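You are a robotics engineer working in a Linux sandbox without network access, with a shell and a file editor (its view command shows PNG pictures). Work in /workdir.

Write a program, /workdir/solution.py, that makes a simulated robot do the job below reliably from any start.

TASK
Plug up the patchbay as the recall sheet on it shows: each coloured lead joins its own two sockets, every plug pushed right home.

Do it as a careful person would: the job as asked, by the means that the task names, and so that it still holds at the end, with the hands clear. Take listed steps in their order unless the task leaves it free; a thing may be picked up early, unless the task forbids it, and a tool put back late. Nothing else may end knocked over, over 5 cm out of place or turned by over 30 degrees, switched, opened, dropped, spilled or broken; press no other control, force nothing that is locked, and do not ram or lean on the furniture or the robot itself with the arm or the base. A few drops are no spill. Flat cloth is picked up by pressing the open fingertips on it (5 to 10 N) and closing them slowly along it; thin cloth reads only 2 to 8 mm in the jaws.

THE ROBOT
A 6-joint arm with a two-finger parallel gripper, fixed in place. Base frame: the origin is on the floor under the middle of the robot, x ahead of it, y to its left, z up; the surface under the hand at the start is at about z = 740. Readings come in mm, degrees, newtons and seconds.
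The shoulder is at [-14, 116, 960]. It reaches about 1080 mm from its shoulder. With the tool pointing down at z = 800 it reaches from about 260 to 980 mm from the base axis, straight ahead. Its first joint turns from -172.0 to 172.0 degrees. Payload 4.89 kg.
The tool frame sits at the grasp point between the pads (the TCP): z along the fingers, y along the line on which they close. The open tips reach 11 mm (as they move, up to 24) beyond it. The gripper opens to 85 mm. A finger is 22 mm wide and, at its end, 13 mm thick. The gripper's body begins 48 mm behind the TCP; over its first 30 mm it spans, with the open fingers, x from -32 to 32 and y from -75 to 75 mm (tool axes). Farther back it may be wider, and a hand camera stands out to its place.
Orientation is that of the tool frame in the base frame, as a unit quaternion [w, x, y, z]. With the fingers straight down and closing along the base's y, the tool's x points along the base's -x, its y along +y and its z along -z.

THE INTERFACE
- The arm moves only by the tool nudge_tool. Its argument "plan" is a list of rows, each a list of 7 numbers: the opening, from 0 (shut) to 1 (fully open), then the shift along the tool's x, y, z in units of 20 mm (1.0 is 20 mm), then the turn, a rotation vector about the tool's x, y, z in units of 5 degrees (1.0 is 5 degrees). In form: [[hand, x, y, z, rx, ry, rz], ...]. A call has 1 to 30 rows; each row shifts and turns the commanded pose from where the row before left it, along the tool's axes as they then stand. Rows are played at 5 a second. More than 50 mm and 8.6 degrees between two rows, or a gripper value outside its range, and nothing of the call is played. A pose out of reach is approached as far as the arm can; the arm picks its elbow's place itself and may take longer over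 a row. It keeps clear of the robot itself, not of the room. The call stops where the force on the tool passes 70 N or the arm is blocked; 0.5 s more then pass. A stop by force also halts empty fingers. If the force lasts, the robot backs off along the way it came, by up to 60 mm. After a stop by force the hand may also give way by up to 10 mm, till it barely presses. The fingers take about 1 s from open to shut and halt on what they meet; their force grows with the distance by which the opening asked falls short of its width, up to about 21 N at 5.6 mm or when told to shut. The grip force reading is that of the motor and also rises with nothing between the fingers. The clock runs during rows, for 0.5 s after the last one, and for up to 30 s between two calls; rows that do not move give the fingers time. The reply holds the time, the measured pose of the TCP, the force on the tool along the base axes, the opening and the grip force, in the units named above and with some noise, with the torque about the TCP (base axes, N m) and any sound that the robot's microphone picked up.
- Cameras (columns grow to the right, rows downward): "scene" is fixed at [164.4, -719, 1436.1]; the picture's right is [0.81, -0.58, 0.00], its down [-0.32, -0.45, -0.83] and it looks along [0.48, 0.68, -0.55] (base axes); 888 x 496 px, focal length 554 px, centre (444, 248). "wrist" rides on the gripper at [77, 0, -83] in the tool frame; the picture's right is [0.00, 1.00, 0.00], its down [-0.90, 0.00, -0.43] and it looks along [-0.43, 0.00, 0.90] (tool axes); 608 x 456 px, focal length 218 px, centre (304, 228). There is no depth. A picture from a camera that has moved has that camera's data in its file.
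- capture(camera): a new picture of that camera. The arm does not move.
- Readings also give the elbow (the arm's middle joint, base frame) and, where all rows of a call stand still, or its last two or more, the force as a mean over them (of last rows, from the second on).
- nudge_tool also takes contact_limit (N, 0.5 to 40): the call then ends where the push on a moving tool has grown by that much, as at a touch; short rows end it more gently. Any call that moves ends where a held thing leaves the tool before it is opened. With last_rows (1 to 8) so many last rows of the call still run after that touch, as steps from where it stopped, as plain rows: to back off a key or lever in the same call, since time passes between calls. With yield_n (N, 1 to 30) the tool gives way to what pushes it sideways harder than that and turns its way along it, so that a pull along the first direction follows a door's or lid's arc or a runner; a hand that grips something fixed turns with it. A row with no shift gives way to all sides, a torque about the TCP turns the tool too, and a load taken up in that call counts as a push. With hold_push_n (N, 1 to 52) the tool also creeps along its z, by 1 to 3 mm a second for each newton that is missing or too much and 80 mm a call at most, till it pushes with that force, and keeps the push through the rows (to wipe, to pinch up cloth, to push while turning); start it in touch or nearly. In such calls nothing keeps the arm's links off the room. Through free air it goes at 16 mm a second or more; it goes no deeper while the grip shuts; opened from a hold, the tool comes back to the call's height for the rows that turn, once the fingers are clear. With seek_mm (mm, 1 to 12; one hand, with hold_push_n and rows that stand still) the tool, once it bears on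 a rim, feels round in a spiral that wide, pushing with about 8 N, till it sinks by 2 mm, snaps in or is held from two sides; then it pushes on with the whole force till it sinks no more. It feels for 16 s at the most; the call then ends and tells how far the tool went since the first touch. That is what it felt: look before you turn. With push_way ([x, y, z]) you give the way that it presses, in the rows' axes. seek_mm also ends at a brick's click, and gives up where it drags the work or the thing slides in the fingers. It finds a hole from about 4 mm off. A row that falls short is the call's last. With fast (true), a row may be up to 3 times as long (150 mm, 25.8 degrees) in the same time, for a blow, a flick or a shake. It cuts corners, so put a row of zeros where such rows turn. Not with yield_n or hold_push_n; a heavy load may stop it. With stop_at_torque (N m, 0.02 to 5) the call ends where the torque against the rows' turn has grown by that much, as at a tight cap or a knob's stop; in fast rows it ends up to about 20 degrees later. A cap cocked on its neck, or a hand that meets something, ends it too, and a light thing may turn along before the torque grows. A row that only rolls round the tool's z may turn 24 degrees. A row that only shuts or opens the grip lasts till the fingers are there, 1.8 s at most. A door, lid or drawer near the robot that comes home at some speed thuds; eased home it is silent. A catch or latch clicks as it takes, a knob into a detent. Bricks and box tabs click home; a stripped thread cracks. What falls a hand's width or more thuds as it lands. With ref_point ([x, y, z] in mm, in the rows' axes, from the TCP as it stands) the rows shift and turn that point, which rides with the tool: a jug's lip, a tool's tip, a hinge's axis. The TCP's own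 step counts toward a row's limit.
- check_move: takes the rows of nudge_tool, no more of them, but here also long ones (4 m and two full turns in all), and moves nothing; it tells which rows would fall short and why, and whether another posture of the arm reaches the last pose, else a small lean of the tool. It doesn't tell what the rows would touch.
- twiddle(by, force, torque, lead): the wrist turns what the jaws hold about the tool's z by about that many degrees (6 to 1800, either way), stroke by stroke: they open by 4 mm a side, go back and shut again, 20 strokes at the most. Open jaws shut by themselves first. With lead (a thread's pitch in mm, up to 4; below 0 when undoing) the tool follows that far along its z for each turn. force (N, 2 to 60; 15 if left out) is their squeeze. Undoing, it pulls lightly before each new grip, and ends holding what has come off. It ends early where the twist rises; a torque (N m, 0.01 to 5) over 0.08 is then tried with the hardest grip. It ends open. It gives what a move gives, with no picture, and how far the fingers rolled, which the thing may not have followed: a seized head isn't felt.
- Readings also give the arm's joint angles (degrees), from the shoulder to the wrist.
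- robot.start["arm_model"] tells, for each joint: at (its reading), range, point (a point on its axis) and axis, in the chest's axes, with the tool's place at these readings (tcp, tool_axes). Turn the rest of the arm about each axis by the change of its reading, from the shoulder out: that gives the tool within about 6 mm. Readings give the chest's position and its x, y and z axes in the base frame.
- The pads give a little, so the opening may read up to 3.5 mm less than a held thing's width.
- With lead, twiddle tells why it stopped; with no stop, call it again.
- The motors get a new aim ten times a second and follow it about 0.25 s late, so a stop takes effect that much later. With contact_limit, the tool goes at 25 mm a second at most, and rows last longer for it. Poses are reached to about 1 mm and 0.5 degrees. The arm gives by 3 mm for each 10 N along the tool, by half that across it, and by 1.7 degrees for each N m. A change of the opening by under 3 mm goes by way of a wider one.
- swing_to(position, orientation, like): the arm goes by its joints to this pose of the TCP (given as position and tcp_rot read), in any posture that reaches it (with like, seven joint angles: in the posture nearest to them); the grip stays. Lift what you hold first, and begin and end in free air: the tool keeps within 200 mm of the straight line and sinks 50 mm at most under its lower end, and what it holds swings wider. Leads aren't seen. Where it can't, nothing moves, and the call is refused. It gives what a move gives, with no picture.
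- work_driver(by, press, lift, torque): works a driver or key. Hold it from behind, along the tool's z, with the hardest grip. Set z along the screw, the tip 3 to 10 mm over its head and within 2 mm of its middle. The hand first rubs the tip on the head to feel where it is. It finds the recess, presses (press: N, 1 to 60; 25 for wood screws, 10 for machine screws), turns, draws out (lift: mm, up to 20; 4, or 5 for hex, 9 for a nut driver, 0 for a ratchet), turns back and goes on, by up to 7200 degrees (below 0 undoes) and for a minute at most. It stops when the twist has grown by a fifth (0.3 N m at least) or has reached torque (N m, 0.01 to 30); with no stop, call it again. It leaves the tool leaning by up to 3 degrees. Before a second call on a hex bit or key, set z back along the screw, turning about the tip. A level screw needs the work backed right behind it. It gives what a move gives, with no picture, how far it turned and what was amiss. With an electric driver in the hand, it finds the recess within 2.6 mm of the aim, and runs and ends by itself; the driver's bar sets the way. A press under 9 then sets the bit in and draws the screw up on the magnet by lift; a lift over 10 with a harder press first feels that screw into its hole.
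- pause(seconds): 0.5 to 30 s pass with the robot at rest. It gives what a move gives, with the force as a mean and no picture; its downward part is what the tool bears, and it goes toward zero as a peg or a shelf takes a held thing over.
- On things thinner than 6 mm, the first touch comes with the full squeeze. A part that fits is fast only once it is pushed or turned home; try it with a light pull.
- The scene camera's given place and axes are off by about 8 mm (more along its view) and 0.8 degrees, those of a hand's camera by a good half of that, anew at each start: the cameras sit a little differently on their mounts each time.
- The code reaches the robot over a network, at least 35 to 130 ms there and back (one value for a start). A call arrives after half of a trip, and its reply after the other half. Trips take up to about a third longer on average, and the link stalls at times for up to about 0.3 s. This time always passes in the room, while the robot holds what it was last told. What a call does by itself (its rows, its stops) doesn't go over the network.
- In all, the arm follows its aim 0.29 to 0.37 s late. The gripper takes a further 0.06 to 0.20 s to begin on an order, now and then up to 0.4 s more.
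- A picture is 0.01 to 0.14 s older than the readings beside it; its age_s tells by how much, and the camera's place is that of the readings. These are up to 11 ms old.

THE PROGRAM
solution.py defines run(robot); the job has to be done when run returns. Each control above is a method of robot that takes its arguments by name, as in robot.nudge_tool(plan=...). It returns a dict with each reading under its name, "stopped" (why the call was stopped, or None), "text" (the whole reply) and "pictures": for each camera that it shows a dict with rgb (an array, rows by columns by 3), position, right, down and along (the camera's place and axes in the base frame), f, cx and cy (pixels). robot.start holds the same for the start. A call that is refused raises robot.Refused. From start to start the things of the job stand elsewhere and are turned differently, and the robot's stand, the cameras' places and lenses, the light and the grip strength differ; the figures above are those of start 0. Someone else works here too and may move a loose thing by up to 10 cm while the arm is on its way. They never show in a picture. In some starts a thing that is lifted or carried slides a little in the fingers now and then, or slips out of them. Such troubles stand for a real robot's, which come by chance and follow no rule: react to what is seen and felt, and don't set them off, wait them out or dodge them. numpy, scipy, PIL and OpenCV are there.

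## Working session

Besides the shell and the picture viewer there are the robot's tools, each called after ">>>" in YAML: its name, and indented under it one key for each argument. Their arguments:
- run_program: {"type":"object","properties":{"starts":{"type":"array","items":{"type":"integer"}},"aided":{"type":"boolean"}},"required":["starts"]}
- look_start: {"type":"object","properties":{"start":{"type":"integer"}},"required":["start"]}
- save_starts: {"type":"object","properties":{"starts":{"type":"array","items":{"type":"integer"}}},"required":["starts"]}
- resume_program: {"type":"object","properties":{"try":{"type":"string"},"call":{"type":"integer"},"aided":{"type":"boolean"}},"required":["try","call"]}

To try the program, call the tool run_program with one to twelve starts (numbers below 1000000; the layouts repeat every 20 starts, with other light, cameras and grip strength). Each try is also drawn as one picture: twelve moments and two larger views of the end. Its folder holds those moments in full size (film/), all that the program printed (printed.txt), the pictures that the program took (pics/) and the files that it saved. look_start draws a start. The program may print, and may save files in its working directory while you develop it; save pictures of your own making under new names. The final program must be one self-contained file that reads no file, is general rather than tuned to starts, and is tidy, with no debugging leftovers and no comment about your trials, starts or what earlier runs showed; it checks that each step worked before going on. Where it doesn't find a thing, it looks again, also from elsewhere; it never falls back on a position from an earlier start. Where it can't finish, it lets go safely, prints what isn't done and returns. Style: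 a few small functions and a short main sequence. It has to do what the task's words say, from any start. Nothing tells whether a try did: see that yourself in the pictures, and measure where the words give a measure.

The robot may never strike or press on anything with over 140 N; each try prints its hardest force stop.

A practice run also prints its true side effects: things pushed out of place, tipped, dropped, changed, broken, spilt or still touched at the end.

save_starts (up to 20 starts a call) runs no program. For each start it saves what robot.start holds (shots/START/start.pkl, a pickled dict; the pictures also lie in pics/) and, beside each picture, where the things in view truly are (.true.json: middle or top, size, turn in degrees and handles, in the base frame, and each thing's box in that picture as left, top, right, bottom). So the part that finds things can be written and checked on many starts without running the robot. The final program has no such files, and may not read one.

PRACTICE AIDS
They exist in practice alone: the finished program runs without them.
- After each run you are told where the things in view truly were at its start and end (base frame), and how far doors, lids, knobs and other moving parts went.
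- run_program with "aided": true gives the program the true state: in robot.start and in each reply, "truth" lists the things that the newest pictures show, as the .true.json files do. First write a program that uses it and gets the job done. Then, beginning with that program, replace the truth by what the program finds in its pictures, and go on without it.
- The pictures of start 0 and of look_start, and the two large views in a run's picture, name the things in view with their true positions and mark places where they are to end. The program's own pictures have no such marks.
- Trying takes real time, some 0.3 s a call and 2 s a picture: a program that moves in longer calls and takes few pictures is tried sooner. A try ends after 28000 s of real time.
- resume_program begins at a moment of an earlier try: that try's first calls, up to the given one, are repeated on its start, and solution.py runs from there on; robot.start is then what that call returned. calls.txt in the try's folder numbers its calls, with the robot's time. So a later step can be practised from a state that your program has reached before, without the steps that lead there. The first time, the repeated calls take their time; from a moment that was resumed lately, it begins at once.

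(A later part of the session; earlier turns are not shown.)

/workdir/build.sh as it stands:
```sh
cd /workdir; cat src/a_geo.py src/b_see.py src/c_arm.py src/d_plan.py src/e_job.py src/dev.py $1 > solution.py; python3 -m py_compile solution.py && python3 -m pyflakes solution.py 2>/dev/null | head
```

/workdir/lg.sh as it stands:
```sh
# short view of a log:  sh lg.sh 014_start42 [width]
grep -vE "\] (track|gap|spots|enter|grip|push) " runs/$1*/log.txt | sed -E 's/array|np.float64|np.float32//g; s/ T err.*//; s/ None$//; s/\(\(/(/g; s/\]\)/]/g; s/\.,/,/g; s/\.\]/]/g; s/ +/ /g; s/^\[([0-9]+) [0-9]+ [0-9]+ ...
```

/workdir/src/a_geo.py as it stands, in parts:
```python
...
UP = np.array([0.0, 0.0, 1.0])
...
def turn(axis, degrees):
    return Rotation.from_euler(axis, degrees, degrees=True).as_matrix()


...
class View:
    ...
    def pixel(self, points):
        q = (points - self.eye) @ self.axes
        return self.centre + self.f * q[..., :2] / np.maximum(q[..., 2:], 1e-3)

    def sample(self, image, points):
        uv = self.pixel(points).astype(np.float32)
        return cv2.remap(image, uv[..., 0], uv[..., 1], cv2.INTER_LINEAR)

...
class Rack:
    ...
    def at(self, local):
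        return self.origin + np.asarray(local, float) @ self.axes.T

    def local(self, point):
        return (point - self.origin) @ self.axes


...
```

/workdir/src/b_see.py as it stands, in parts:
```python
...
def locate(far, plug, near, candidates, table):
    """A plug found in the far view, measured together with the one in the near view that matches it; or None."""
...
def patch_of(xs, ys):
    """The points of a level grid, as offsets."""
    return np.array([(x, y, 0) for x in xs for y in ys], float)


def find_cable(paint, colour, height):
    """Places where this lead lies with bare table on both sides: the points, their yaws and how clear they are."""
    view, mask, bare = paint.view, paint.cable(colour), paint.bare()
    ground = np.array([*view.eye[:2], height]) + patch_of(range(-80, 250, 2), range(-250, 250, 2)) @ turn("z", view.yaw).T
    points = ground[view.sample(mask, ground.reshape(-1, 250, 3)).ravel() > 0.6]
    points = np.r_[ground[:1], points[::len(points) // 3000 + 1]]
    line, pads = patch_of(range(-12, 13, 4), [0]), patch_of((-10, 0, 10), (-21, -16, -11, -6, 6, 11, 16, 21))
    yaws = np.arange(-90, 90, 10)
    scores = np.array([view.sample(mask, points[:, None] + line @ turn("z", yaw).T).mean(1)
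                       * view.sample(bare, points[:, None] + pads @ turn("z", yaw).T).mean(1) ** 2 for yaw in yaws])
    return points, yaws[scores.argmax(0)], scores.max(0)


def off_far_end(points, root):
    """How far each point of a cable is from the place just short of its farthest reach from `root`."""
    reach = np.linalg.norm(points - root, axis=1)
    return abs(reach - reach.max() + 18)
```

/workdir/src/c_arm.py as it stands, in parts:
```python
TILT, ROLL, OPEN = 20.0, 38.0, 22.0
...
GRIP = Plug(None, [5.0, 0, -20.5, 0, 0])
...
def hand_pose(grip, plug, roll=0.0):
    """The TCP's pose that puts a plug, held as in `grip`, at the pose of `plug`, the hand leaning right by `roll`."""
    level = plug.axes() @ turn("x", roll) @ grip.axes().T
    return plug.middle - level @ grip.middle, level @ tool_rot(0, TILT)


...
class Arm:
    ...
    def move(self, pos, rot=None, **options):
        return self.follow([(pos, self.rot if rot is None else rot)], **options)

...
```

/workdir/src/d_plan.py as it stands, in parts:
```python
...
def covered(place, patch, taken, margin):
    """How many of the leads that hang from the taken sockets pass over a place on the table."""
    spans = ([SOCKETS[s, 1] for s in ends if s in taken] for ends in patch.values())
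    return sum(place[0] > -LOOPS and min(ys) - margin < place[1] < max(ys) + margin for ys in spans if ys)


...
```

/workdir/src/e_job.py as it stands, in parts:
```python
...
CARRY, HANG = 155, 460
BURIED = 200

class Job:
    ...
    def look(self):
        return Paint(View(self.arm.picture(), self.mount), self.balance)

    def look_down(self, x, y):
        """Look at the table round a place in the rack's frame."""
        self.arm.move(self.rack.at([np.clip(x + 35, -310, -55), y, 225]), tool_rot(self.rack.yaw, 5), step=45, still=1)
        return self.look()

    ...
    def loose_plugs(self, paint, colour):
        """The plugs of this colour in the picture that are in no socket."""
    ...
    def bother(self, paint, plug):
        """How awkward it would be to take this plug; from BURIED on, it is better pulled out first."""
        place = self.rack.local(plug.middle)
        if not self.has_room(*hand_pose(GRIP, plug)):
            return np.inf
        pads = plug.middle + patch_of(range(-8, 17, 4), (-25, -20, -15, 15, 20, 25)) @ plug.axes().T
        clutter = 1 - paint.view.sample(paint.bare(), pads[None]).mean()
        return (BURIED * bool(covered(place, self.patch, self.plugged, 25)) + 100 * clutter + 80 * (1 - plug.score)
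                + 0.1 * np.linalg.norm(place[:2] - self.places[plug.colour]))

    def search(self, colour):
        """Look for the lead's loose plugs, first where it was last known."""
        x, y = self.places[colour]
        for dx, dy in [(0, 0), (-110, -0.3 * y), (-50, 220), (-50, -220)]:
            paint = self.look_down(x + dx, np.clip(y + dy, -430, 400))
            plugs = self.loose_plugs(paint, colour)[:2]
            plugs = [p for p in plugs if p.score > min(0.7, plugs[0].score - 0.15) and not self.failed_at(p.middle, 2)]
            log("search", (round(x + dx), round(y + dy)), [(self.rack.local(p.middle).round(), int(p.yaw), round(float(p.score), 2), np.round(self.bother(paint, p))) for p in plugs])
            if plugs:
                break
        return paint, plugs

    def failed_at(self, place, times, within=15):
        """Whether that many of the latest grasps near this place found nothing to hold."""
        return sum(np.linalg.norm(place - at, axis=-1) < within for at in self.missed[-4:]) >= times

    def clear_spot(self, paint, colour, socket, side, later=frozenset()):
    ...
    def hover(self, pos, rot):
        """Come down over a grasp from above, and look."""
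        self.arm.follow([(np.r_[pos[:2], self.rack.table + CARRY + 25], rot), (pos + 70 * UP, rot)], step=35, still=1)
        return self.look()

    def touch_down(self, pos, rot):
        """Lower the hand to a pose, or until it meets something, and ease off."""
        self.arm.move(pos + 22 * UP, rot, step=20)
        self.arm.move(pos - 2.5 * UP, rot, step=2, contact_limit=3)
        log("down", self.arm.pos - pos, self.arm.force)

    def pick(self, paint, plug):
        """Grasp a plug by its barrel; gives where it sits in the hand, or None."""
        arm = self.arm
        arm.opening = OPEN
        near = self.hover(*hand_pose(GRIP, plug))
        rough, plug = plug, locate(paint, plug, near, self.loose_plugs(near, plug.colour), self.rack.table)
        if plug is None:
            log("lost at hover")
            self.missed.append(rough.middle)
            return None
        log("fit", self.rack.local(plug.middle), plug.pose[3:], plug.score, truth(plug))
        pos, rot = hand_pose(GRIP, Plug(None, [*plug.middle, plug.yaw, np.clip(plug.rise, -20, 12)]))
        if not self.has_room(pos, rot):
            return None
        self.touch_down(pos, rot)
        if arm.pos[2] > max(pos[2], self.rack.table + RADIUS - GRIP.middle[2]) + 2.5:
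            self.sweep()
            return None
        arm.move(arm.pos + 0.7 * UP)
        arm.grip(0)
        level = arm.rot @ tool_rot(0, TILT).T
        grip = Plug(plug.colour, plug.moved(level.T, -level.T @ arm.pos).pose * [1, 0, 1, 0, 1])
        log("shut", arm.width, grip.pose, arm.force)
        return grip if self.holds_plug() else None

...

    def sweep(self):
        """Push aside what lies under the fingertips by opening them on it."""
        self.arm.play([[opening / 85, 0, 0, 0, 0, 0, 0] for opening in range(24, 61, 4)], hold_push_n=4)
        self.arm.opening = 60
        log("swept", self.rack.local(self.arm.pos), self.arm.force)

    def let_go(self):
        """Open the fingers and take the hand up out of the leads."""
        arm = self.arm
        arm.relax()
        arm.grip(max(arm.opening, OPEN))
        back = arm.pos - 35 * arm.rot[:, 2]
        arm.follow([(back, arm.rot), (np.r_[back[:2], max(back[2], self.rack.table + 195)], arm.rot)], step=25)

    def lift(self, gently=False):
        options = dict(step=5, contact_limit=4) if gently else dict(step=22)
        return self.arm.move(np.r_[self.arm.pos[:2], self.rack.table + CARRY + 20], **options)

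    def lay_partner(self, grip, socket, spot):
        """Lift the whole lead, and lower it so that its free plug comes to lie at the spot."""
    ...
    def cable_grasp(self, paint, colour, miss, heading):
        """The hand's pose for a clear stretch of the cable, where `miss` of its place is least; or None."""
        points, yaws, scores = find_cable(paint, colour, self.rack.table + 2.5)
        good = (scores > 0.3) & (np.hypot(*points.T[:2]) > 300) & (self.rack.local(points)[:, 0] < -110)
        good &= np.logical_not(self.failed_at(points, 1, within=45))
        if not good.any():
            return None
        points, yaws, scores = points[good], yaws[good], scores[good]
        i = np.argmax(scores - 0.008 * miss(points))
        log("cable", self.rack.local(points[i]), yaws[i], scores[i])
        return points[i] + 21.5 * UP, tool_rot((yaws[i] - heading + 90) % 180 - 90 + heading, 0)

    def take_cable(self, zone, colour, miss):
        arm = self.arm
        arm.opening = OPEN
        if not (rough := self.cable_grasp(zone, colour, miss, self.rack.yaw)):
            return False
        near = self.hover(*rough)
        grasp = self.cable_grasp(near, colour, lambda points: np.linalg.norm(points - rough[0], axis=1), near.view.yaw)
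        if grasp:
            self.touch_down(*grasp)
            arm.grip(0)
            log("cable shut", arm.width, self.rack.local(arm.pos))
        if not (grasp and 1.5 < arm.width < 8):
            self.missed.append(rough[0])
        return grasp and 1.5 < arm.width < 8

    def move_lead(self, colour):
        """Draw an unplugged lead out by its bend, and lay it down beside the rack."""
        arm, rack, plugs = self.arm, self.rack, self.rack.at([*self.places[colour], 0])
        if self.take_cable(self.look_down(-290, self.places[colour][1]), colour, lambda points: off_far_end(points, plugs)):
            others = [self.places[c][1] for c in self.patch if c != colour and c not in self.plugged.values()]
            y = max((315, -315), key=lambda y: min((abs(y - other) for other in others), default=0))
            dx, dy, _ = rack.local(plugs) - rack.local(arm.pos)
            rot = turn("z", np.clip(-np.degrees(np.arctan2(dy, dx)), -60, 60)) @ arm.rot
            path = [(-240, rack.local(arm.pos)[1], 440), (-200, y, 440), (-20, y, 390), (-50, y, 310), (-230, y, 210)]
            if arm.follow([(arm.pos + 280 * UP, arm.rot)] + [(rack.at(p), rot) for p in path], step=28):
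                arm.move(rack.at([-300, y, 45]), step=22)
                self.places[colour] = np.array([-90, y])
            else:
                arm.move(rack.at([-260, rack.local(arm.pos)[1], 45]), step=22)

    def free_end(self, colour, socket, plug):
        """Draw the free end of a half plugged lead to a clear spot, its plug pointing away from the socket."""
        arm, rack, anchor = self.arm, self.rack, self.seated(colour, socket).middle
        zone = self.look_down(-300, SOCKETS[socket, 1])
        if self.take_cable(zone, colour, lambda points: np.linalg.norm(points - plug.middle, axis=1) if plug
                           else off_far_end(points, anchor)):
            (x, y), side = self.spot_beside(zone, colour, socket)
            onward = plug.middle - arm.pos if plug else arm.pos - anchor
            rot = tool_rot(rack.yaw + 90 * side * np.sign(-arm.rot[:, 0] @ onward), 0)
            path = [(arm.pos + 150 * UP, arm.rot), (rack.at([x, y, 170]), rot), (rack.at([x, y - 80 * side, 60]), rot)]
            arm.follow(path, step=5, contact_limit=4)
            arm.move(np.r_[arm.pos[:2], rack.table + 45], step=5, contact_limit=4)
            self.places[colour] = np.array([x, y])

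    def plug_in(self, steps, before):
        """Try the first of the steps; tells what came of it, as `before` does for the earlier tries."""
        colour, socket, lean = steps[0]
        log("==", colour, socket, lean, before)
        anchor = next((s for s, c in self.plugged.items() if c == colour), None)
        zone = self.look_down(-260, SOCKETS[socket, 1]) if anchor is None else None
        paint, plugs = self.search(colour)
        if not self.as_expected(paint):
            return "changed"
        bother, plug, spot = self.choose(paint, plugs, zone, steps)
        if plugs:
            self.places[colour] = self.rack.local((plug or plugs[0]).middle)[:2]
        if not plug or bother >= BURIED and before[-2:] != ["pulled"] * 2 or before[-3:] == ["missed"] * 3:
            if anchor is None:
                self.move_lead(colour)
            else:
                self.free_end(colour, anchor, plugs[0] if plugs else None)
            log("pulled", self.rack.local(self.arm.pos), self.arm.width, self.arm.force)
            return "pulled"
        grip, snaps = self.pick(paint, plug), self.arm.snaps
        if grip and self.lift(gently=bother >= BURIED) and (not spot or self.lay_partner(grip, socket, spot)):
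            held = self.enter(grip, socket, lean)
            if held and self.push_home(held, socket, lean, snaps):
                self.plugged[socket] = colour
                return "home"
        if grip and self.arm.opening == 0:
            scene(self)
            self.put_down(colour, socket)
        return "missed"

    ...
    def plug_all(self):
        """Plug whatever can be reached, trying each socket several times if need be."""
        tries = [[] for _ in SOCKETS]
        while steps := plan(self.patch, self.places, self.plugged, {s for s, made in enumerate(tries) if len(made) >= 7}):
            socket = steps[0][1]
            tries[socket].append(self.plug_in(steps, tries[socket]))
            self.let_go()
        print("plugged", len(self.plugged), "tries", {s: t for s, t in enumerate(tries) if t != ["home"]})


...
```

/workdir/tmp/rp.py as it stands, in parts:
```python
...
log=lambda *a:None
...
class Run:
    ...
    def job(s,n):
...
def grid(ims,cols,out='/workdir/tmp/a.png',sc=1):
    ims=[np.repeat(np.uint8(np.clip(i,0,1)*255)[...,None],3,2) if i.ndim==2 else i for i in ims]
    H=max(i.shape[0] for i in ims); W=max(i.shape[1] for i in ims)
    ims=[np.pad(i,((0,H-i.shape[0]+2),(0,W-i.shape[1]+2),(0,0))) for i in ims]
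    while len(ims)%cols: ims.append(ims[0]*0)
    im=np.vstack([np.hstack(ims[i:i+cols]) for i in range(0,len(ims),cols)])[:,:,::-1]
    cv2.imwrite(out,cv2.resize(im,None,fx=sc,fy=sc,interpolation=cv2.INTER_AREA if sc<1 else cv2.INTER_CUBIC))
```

View /workdir/tmp/a.png

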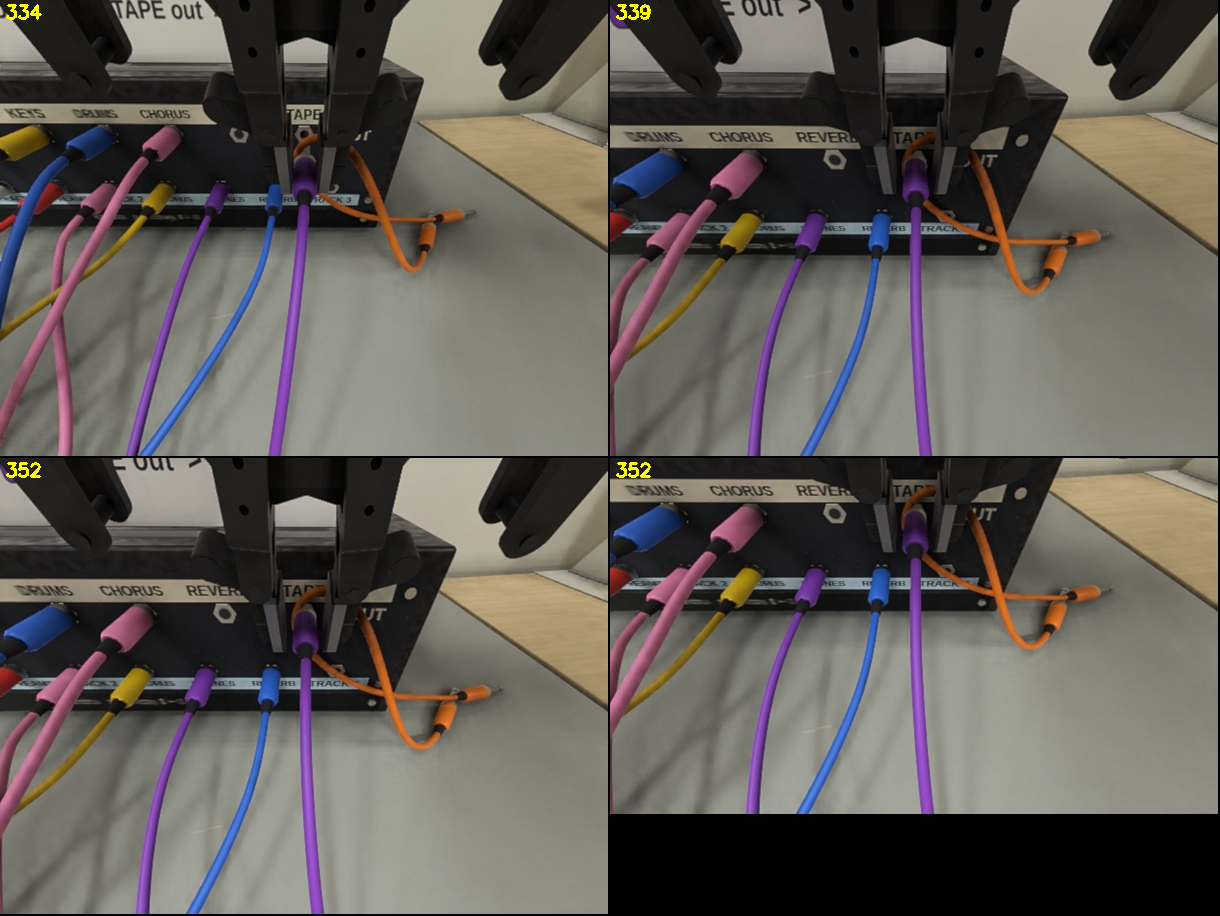

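```bash
cd /workdir && python3 - <<'E'
s=open('src/e_job.py').read()
def rep(a,b):
    global s
    assert s.count(a)==1,(s.count(a),a)
    s=s.replace(a,b)
rep('''        """How awkward it would be to take this plug; from BURIED on, it is better pulled out first."""
        place = self.rack.local(plug.middle)
''','''        """How awkward it would be to take this plug; from BLOCKED on, its lead is better drawn clear first."""
        place = self.rack.local(plug.middle)
''')
rep('''        return (BURIED * bool(covered(place, self.patch, self.plugged, 25)) + 100 * clutter + 80 * (1 - plug.score)
                + 0.1 * np.linalg.norm(place[:2] - self.places[plug.colour]))
''','''        buried = plug.colour not in self.plugged.values() and covered(place, self.patch, self.plugged, 25) > 0
        return (BLOCKED * (buried + self.failures(plug.middle, 15)) + 200 * clutter + 80 * (1 - plug.score)
                + 0.1 * np.linalg.norm(place[:2] - self.places[plug.colour]))
''')
rep('''        for dx, dy in [(0, 0), (-110, -0.3 * y), (-50, 220), (-50, -220)]:
            paint = self.look_down(x + dx, np.clip(y + dy, -430, 400))
''','''        for x, y in [(x, y), (x - 110, 0.7 * y), (-200, np.copysign(300, y)), (-200, 0), (-200, np.copysign(300, -y))]:
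            paint = self.look_down(x, np.clip(y, -430, 400))
''')
rep("and not self.failed_at(p.middle, 2)]","and self.failures(p.middle, 15) < 2]")
rep("(round(x + dx), round(y + dy))","(round(x), round(y))")
rep('''    def failed_at(self, place, times, within=15):
        """Whether that many of the latest grasps near this place found nothing to hold."""
        return sum(np.linalg.norm(place - at, axis=-1) < within for at in self.missed[-4:]) >= times
''','''    def failures(self, place, within):
        """How many of the latest grasps near this place came to nothing."""
        return sum(np.linalg.norm(place - at, axis=-1) < within for at in self.missed[-5:])
''')
rep("good &= np.logical_not(self.failed_at(points, 1, within=45))","good &= self.failures(points, 35) == 0")
rep('''        arm.opening = OPEN
        near = self.hover(*hand_pose(GRIP, plug))
        rough, plug = plug, locate(paint, plug, near, self.loose_plugs(near, plug.colour), self.rack.table)
        if plug is None:
            log("lost at hover")
            self.missed.append(rough.middle)
            return None
''','''        near = self.hover(*hand_pose(GRIP, plug))
        plug = locate(paint, plug, near, self.loose_plugs(near, plug.colour), self.rack.table)
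        if plug is None:
            log("lost at hover")
            return None
''')
rep('''        """Come down over a grasp from above, and look."""
''','''        """Come down over a grasp from above with the fingers just apart, and look."""
        self.arm.opening = 18
''')
rep('''        arm = self.arm
        arm.opening = OPEN
        if not (rough''','''        arm = self.arm
        if not (rough''')
rep('''            self.sweep()
''','')
a=s.index("    def sweep(self):"); b=s.index("    def let_go(self):"); s=s[:a]+s[b:]
rep("self.arm.move(pos - 2.5 * UP, rot, step=2, contact_limit=3)","self.arm.move(pos - 2.5 * UP, rot, step=2, contact_limit=4)")
rep('''        if not (grasp and 1.5 < arm.width < 8):
            self.missed.append(rough[0])
        return grasp and 1.5 < arm.width < 8
''','''        held = grasp and 1.5 < arm.width < 8
        self.missed = [] if held else [*self.missed, rough[0]]
        return held
''')
rep('''            y = max((315, -315), key=lambda y: min((abs(y - other) for other in others), default=0))
''','''            y = max((-300, 300), key=lambda y: min([130] + [abs(y - other) for other in others]) + 1e-4 * y * self.places[colour][1])
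''')
rep("lambda points: np.linalg.norm(points - plug.middle, axis=1) if plug","lambda points: abs(np.linalg.norm(points - plug.middle, axis=1) - 55) if plug")
rep('''        if not plug or bother >= BURIED and before[-2:] != ["pulled"] * 2 or before[-3:] == ["missed"] * 3:''',
    '''        if not plug or bother >= BLOCKED and before[-2:] != ["pulled"] * 2:''')
rep('''        if grip and self.lift(gently=bother >= BURIED) and (not spot or self.lay_partner(grip, socket, spot)):
''','''        self.missed = [] if grip else [*self.missed, plug.middle]
        gently = covered(self.places[colour], self.patch, self.plugged, 25)
        if grip and self.lift(gently) and (not spot or self.lay_partner(grip, socket, spot)):
''')
rep("BURIED = 200","BLOCKED = 300")
rep("len(made) >= 7","len(made) >= 12")
rep('if t != ["home"]})','if t and t != ["home"]})')
open('src/e_job.py','w').write(s)
s=open('src/b_see.py').read()
rep('''    line, pads = patch_of(range(-12, 13, 4), [0]), patch_of((-10, 0, 10), (-21, -16, -11, -6, 6, 11, 16, 21))
    yaws = np.arange(-90, 90, 10)
    scores = np.array([view.sample(mask, points[:, None] + line @ turn("z", yaw).T).mean(1)
                       * view.sample(bare, points[:, None] + pads @ turn("z", yaw).T).mean(1) ** 2 for yaw in yaws])
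''','''    line, pad = patch_of(range(-12, 13, 4), [0]), patch_of((-10, 0, 10), (6, 11, 16, 21))
    yaws = np.arange(-90, 90, 10)
    scores = np.array([np.prod([view.sample(image, points[:, None] + offsets @ turn("z", yaw).T).mean(1)
                                for image, offsets in ((mask, line), (bare, pad), (bare, -pad))], axis=0) for yaw in yaws])
''')
rep("abs(reach - reach.max() + 18)","abs(reach - reach.max() + 45)")
open('src/b_see.py','w').write(s)
E
sh build.sh; cat > tmp/t7.py <<'E'
exec(open('/workdir/tmp/rp.py').read())
ims=[]
for name,n,c,pl in [('014_start46',410,'orange',(-49,-270)),('014_start46',474,'orange',(-49,-270)),('014_start43',289,'blue',(-200,-139)),('014_start43',389,'blue',(-102,376)),('014_start42',174,'yellow',(-104,-19)),('014_start42',329,'blue',(-127,-48))]:
    r=Run(name); j=r.job(n); p=r.paint(n)
    pts,yaws,sc=find_cable(p,c,r.rack.table+2.5)
    im=p.view.rgb.copy()
    for q,s in zip(pts,sc):
        if s>0.3: cv2.circle(im,tuple(p.view.pixel(q).astype(int)),1,(0,int(255*s),255),-1)
    g=j.cable_grasp(p,c,lambda P: off_far_end(P,r.rack.at([*pl,0])),0)
    if g: cv2.circle(im,tuple(p.view.pixel(g[0]-21.5*UP).astype(int)),8,(255,0,0),2)
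    ims.append(im[::-1,::-1][100:])
grid(ims,3,sc=0.8)
E
python3 tmp/t7.py
```

```text
(no output)
```

View /workdir/tmp/a.png

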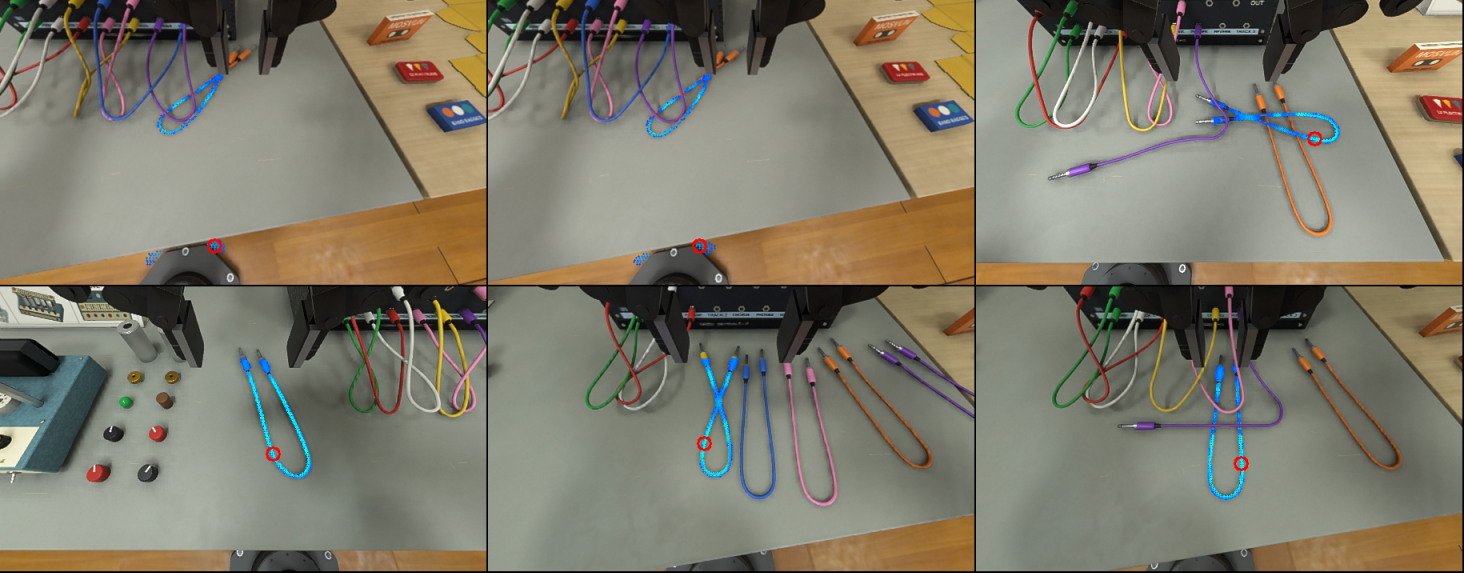

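```bash
cd /workdir && python3 - <<'E'
s=open('src/b_see.py').read()
def rep(a,b):
    global s
    assert s.count(a)==1,(s.count(a),a)
    s=s.replace(a,b)
rep('''    points = ground[view.sample(mask, ground.reshape(-1, 250, 3)).ravel() > 0.6]
''','''    seen = view.sample(mask, ground.reshape(-1, 250, 3))
    wide = cv2.dilate(np.uint8(cv2.blur(seen, (15, 15)) > 0.8), np.ones((61, 61)))
    points = ground[((seen > 0.6) & (wide == 0)).ravel()]
''')
open('src/b_see.py','w').write(s)
E
sh build.sh; python3 tmp/t7.py
```

```text
(no output)
```

View /workdir/tmp/a.png

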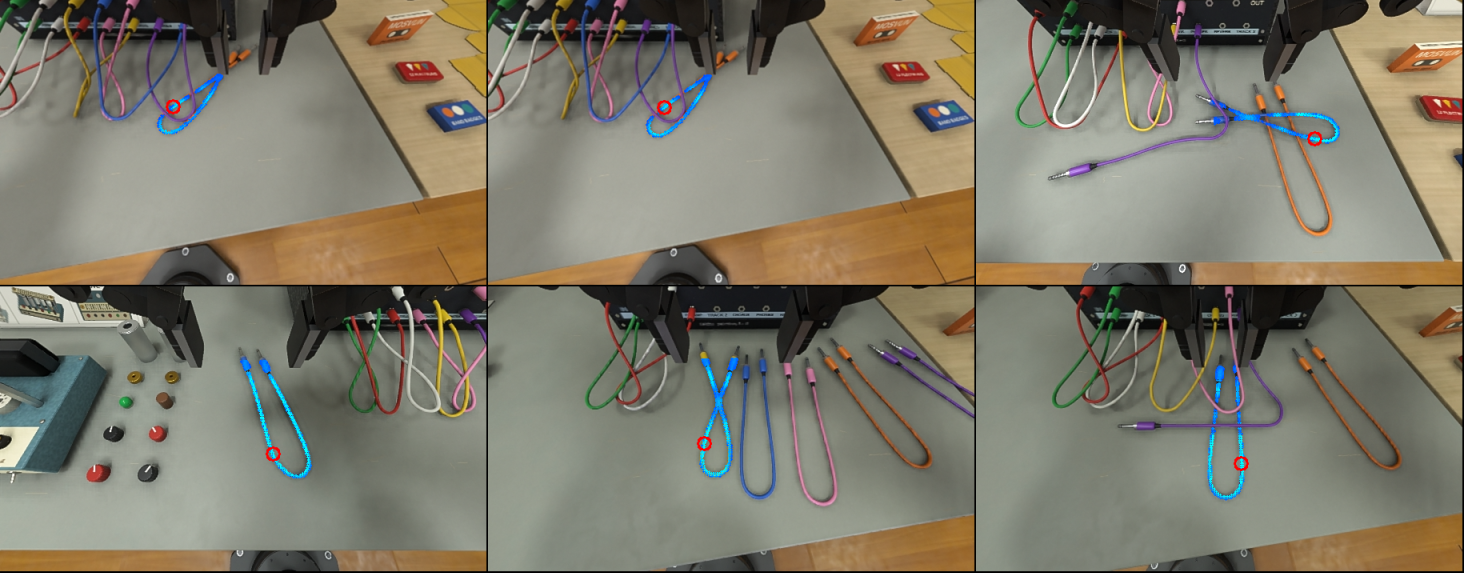

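```bash
cd /workdir && python3 - <<'E'
s=open('src/e_job.py').read()
def rep(a,b):
    global s
    assert s.count(a)==1,(s.count(a),a)
    s=s.replace(a,b)
rep('''        i = np.argmax(scores - 0.008 * miss(points))
''','''        buried = np.array([covered(place, self.patch, self.plugged, 20) > 0 for place in self.rack.local(points)])
        i = np.argmax(scores - 0.008 * miss(points) - 0.3 * buried)
''')
open('src/e_job.py','w').write(s)
E
sh build.sh; python3 tmp/t7.py
```

```text
(no output)
```

>>> run_program:
  starts: [48,50,53,63]

```text
start 48: the program ran to its end; ended at 1072 s after 579 calls; force stops 0; side effects: none; picture: runs/015_start48/film.png
truly, at the start (base frame, mm): green patch lead middle [668.0, 276.0, 743.0]; green jack plug middle [777.0, 351.0, 747.0], turned -65.0 degrees; green jack plug middle [810.0, 318.0, 747.0], turned -65.0 degrees; red patch lead middle [602.0, 132.0, 744.0]; red jack plug middle [733.0, 200.0, 747.0], turned -70.0 degrees; red jack plug middle [732.0, 160.0, 747.0], turned -69.0 degrees; white patch lead middle [618.0, 102.0, 746.0]; white jack plug middle [747.0, 90.0, 747.0], turned -104.0 degrees; white jack plug middle [759.0, 57.0, 747.0], turned -101.0 degrees; yellow patch lead middle [594.0, 26.0, 743.0]; yellow jack plug middle [741.0, 10.0, 747.0], turned -105.0 degrees; yellow jack plug middle [714.0, -29.0, 747.0], turned -105.0 degrees; blue patch lead middle [585.0, -110.0, 743.0]; blue jack plug middle [714.0, -79.0, 747.0], turned -86.0 degrees; blue jack plug middle [733.0, -122.0, 747.0], turned -86.0 degrees; pink patch lead middle [585.0, -154.0, 747.0]
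truly, at the end (base frame, mm): green patch lead middle [726.0, 99.0, 811.0]; green jack plug middle [860.0, 84.0, 852.0], turned -96.0 degrees; green jack plug middle [862.0, 110.0, 802.0], turned -96.0 degrees; red patch lead middle [744.0, 102.0, 794.0]; red jack plug middle [852.0, 7.0, 802.0], turned -96.0 degrees; red jack plug middle [865.0, 136.0, 852.0], turned -94.0 degrees; white patch lead middle [721.0, 49.0, 808.0]; white jack plug middle [855.0, 33.0, 852.0], turned -96.0 degrees; white jack plug middle [857.0, 58.0, 802.0], turned -95.0 degrees; yellow patch lead middle [718.0, -42.0, 789.0]; yellow jack plug middle [850.0, -19.0, 852.0], turned -96.0 degrees; yellow jack plug middle [842.0, -97.0, 802.0], turned -96.0 degrees; blue patch lead middle [720.0, -119.0, 806.0]; blue jack plug middle [832.0, -200.0, 802.0], turned 84.0 degrees; blue jack plug middle [845.0, -71.0, 852.0], turned 85.0 degrees; pink patch lead middle [721.0, -88.0, 803.0]
plugged 16 tries {0: ['missed', 'pulled', 'home'], 3: ['missed', 'pulled', 'home'], 14: ['pulled', 'missed', 'missed', 'pulled', 'missed', 'missed', 'pulled', 'home'], 15: ['missed', 'missed', 'pulled', 'missed', 'missed', 'pulled', 'missed', 'missed', 'pulled', 'home']}
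Every lead is plugged as the sheet shows.

start 50: the program ran to its end; ended at 1099 s after 546 calls; force stops 0; side effects: none; picture: runs/015_start50/film.png
truly, at the start (base frame, mm): green patch lead middle [577.0, 304.0, 743.0]; green jack plug middle [710.0, 302.0, 747.0], turned -101.0 degrees; green jack plug middle [717.0, 256.0, 747.0], turned -101.0 degrees; red patch lead middle [544.0, 140.0, 745.0]; red jack plug middle [686.0, 188.0, 747.0], turned -78.0 degrees; red jack plug middle [675.0, 145.0, 747.0], turned -78.0 degrees; white patch lead middle [488.0, 89.0, 745.0]; white jack plug middle [619.0, 99.0, 747.0], turned -93.0 degrees; white jack plug middle [634.0, 57.0, 747.0], turned -95.0 degrees; yellow patch lead middle [541.0, -30.0, 743.0]; yellow jack plug middle [683.0, 15.0, 747.0], turned -80.0 degrees; yellow jack plug middle [674.0, -31.0, 747.0], turned -80.0 degrees; blue patch lead middle [510.0, -126.0, 743.0]; blue jack plug middle [644.0, -96.0, 747.0], turned -85.0 degrees; blue jack plug middle [654.0, -138.0, 747.0], turned -86.0 degrees; pink patch lead middle [516.0, -202.0, 743.0]
truly, at the end (base frame, mm): green patch lead middle [607.0, 32.0, 801.0]; green jack plug middle [741.0, 32.0, 852.0], turned -85.0 degrees; green jack plug middle [738.0, 57.0, 802.0], turned -85.0 degrees; red patch lead middle [621.0, 7.0, 802.0]; red jack plug middle [736.0, 83.0, 852.0], turned 96.0 degrees; red jack plug middle [748.0, -46.0, 802.0], turned 95.0 degrees; white patch lead middle [610.0, -24.0, 817.0]; white jack plug middle [746.0, -20.0, 852.0], turned -85.0 degrees; white jack plug middle [743.0, 5.0, 802.0], turned -85.0 degrees; yellow patch lead middle [632.0, -122.0, 793.0]; yellow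 jack plug middle [750.0, -72.0, 852.0], turned 96.0 degrees; yellow jack plug middle [758.0, -150.0, 802.0], turned 95.0 degrees; blue patch lead middle [642.0, -193.0, 804.0]; blue jack plug middle [755.0, -124.0, 852.0], turned 96.0 degrees; blue jack plug middle [767.0, -253.0, 802.0], turned 95.0 degrees; pink patch lead middle [625.0, -156.0, 799.0]
plugged 16 tries {0: ['missed', 'pulled', 'missed', 'pulled', 'home'], 6: ['missed', 'pulled', 'home'], 12: ['pulled', 'missed', 'missed', 'pulled', 'missed', 'home'], 14: ['pulled', 'missed', 'missed', 'pulled', 'home']}
Every lead is plugged as the sheet shows.

start 53: the program ran to its end; ended at 2457 s after 1277 calls; force stops 1, the hardest at 79 N; side effects: none; picture: runs/015_start53/film.png
truly, at the start (base frame, mm): green patch lead middle [569.0, 418.0, 743.0]; green jack plug middle [686.0, 343.0, 747.0], turned -129.0 degrees; red patch lead middle [545.0, 208.0, 743.0]; red jack plug middle [677.0, 276.0, 747.0], turned -71.0 degrees; red jack plug middle [676.0, 229.0, 747.0], turned -71.0 degrees; white patch lead middle [388.0, 97.0, 743.0]; white jack plug middle [516.0, 130.0, 747.0], turned -86.0 degrees; white jack plug middle [536.0, 87.0, 747.0], turned -86.0 degrees; yellow patch lead middle [382.0, 31.0, 743.0]; yellow jack plug middle [530.0, 40.0, 747.0], turned -95.0 degrees; yellow jack plug middle [511.0, -3.0, 747.0], turned -95.0 degrees; blue patch lead middle [424.0, -72.0, 743.0]; blue jack plug middle [555.0, -52.0, 747.0], turned -91.0 degrees; blue jack plug middle [571.0, -96.0, 747.0], turned -91.0 degrees; pink patch lead middle [396.0, -213.0, 743.0]; pink jack plug middle [544.0, -200.0, 747.0], turned -93.0 degrees
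truly, at the end (base frame, mm): green patch lead middle [555.0, 102.0, 790.0]; green jack plug middle [666.0, 113.0, 852.0], turned -102.0 degrees; green jack plug middle [672.0, 138.0, 802.0], turned -102.0 degrees; red patch lead middle [507.0, 186.0, 777.0]; red jack plug middle [678.0, 164.0, 852.0], turned -102.0 degrees; red jack plug middle [429.0, 27.0, 747.0], turned 167.0 degrees; white patch lead middle [547.0, 69.0, 793.0]; white jack plug middle [649.0, 64.0, 852.0], turned -103.0 degrees; white jack plug middle [660.0, 87.0, 802.0], turned -102.0 degrees; yellow patch lead middle [492.0, 34.0, 768.0]; yellow jack plug middle [644.0, 11.0, 852.0], turned 78.0 degrees; yellow jack plug middle [445.0, 207.0, 747.0], turned -180.0 degrees; blue patch lead middle [493.0, -64.0, 800.0]; blue jack plug middle [633.0, -40.0, 852.0], turned -102.0 degrees; blue jack plug middle [605.0, -167.0, 802.0], turned -103.0 degrees; pink patch lead middle [501.0, -41.0, 792.0]
plugged 13 tries {2: ['missed', 'pulled', 'pulled', 'pulled', 'pulled', 'pulled', 'pulled', 'pulled', 'pulled', 'pulled', 'pulled', 'pulled'], 4: ['missed', 'pulled', 'home'], 10: ['home', 'pulled', 'pulled', 'pulled', 'missed', 'pulled', 'missed', 'pulled', 'missed', 'missed', 'missed', 'pulled'], 11: ['changed', 'home'], 12: ['pulled', 'missed', 'missed', 'pulled', 'missed', 'missed', 'pulled', 'pulled', 'missed', 'missed', 'pulled', 'missed'], 14: ['pulled', 'home']}
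plugged 13 tries {2: ['missed', 'pulled', 'pulled', 'pulled', 'pulled', 'pulled', 'pulled', 'pulled', 'pulled', 'pulled', 'pulled', 'pulled']}
plugged 13 tries {2: ['pulled', 'pulled', 'pulled', 'pulled', 'pulled', 'pulled', 'pulled', 'pulled', 'pulled', 'pulled', 'pulled', 'pulled']}
Not plugged right home: red, yellow, white

start 63: the program ran to its end; ended at 2232 s after 982 calls; force stops 0; side effects: none; picture: runs/015_start63/film.png
truly, at the start (base frame, mm): green patch lead middle [506.0, 226.0, 743.0]; green jack plug middle [635.0, 198.0, 747.0], turned -112.0 degrees; green jack plug middle [634.0, 151.0, 747.0], turned -112.0 degrees; red patch lead middle [407.0, 41.0, 743.0]; red jack plug middle [552.0, 71.0, 747.0], turned -87.0 degrees; red jack plug middle [539.0, 26.0, 747.0], turned -87.0 degrees; white patch lead middle [449.0, -36.0, 743.0]; white jack plug middle [582.0, -37.0, 747.0], turned -100.0 degrees; white jack plug middle [589.0, -83.0, 747.0], turned -100.0 degrees; yellow patch lead middle [392.0, -223.0, 743.0]; yellow jack plug middle [516.0, -139.0, 747.0], turned -63.0 degrees; yellow jack plug middle [513.0, -175.0, 747.0], turned -58.0 degrees; blue patch lead middle [445.0, -324.0, 747.0]; blue jack plug middle [568.0, -278.0, 747.0], turned 115.0 degrees; blue jack plug middle [585.0, -317.0, 749.0], turned 85.0 degrees; pink patch lead middle [412.0, -338.0, 743.0]
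truly, at the end (base frame, mm): green patch lead middle [531.0, -62.0, 789.0]; green jack plug middle [660.0, -45.0, 802.0], turned -90.0 degrees; green jack plug middle [660.0, -71.0, 852.0], turned -90.0 degrees; red patch lead middle [530.0, -80.0, 793.0]; red jack plug middle [660.0, -19.0, 852.0], turned -90.0 degrees; red jack plug middle [660.0, -149.0, 802.0], turned -90.0 degrees; white patch lead middle [526.0, -115.0, 810.0]; white jack plug middle [660.0, -123.0, 852.0], turned -91.0 degrees; white jack plug middle [660.0, -97.0, 802.0], turned -90.0 degrees; yellow patch lead middle [530.0, -211.0, 789.0]; yellow jack plug middle [660.0, -175.0, 852.0], turned -90.0 degrees; yellow jack plug middle [659.0, -253.0, 802.0], turned -90.0 degrees; blue patch lead middle [540.0, -293.0, 798.0]; blue jack plug middle [659.0, -357.0, 802.0], turned -91.0 degrees; blue jack plug middle [659.0, -227.0, 852.0], turned -90.0 degrees; pink patch lead middle [537.0, -243.0, 788.0]
plugged 15 tries {6: ['pulled', 'pulled', 'pulled', 'pulled', 'pulled', 'pulled', 'pulled', 'pulled', 'pulled', 'pulled', 'pulled', 'pulled'], 14: ['missed', 'pulled', 'home'], 15: ['missed', 'missed', 'pulled', 'missed', 'missed', 'pulled', 'home']}
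plugged 15 tries {6: ['pulled', 'pulled', 'pulled', 'pulled', 'pulled', 'pulled', 'pulled', 'pulled', 'pulled', 'pulled', 'pulled', 'pulled']}
plugged 15 tries {6: ['pulled', 'pulled', 'pulled', 'pulled', 'pulled', 'pulled', 'pulled', 'pulled', 'pulled', 'pulled', 'pulled', 'pulled']}
Not plugged right home: orange
```

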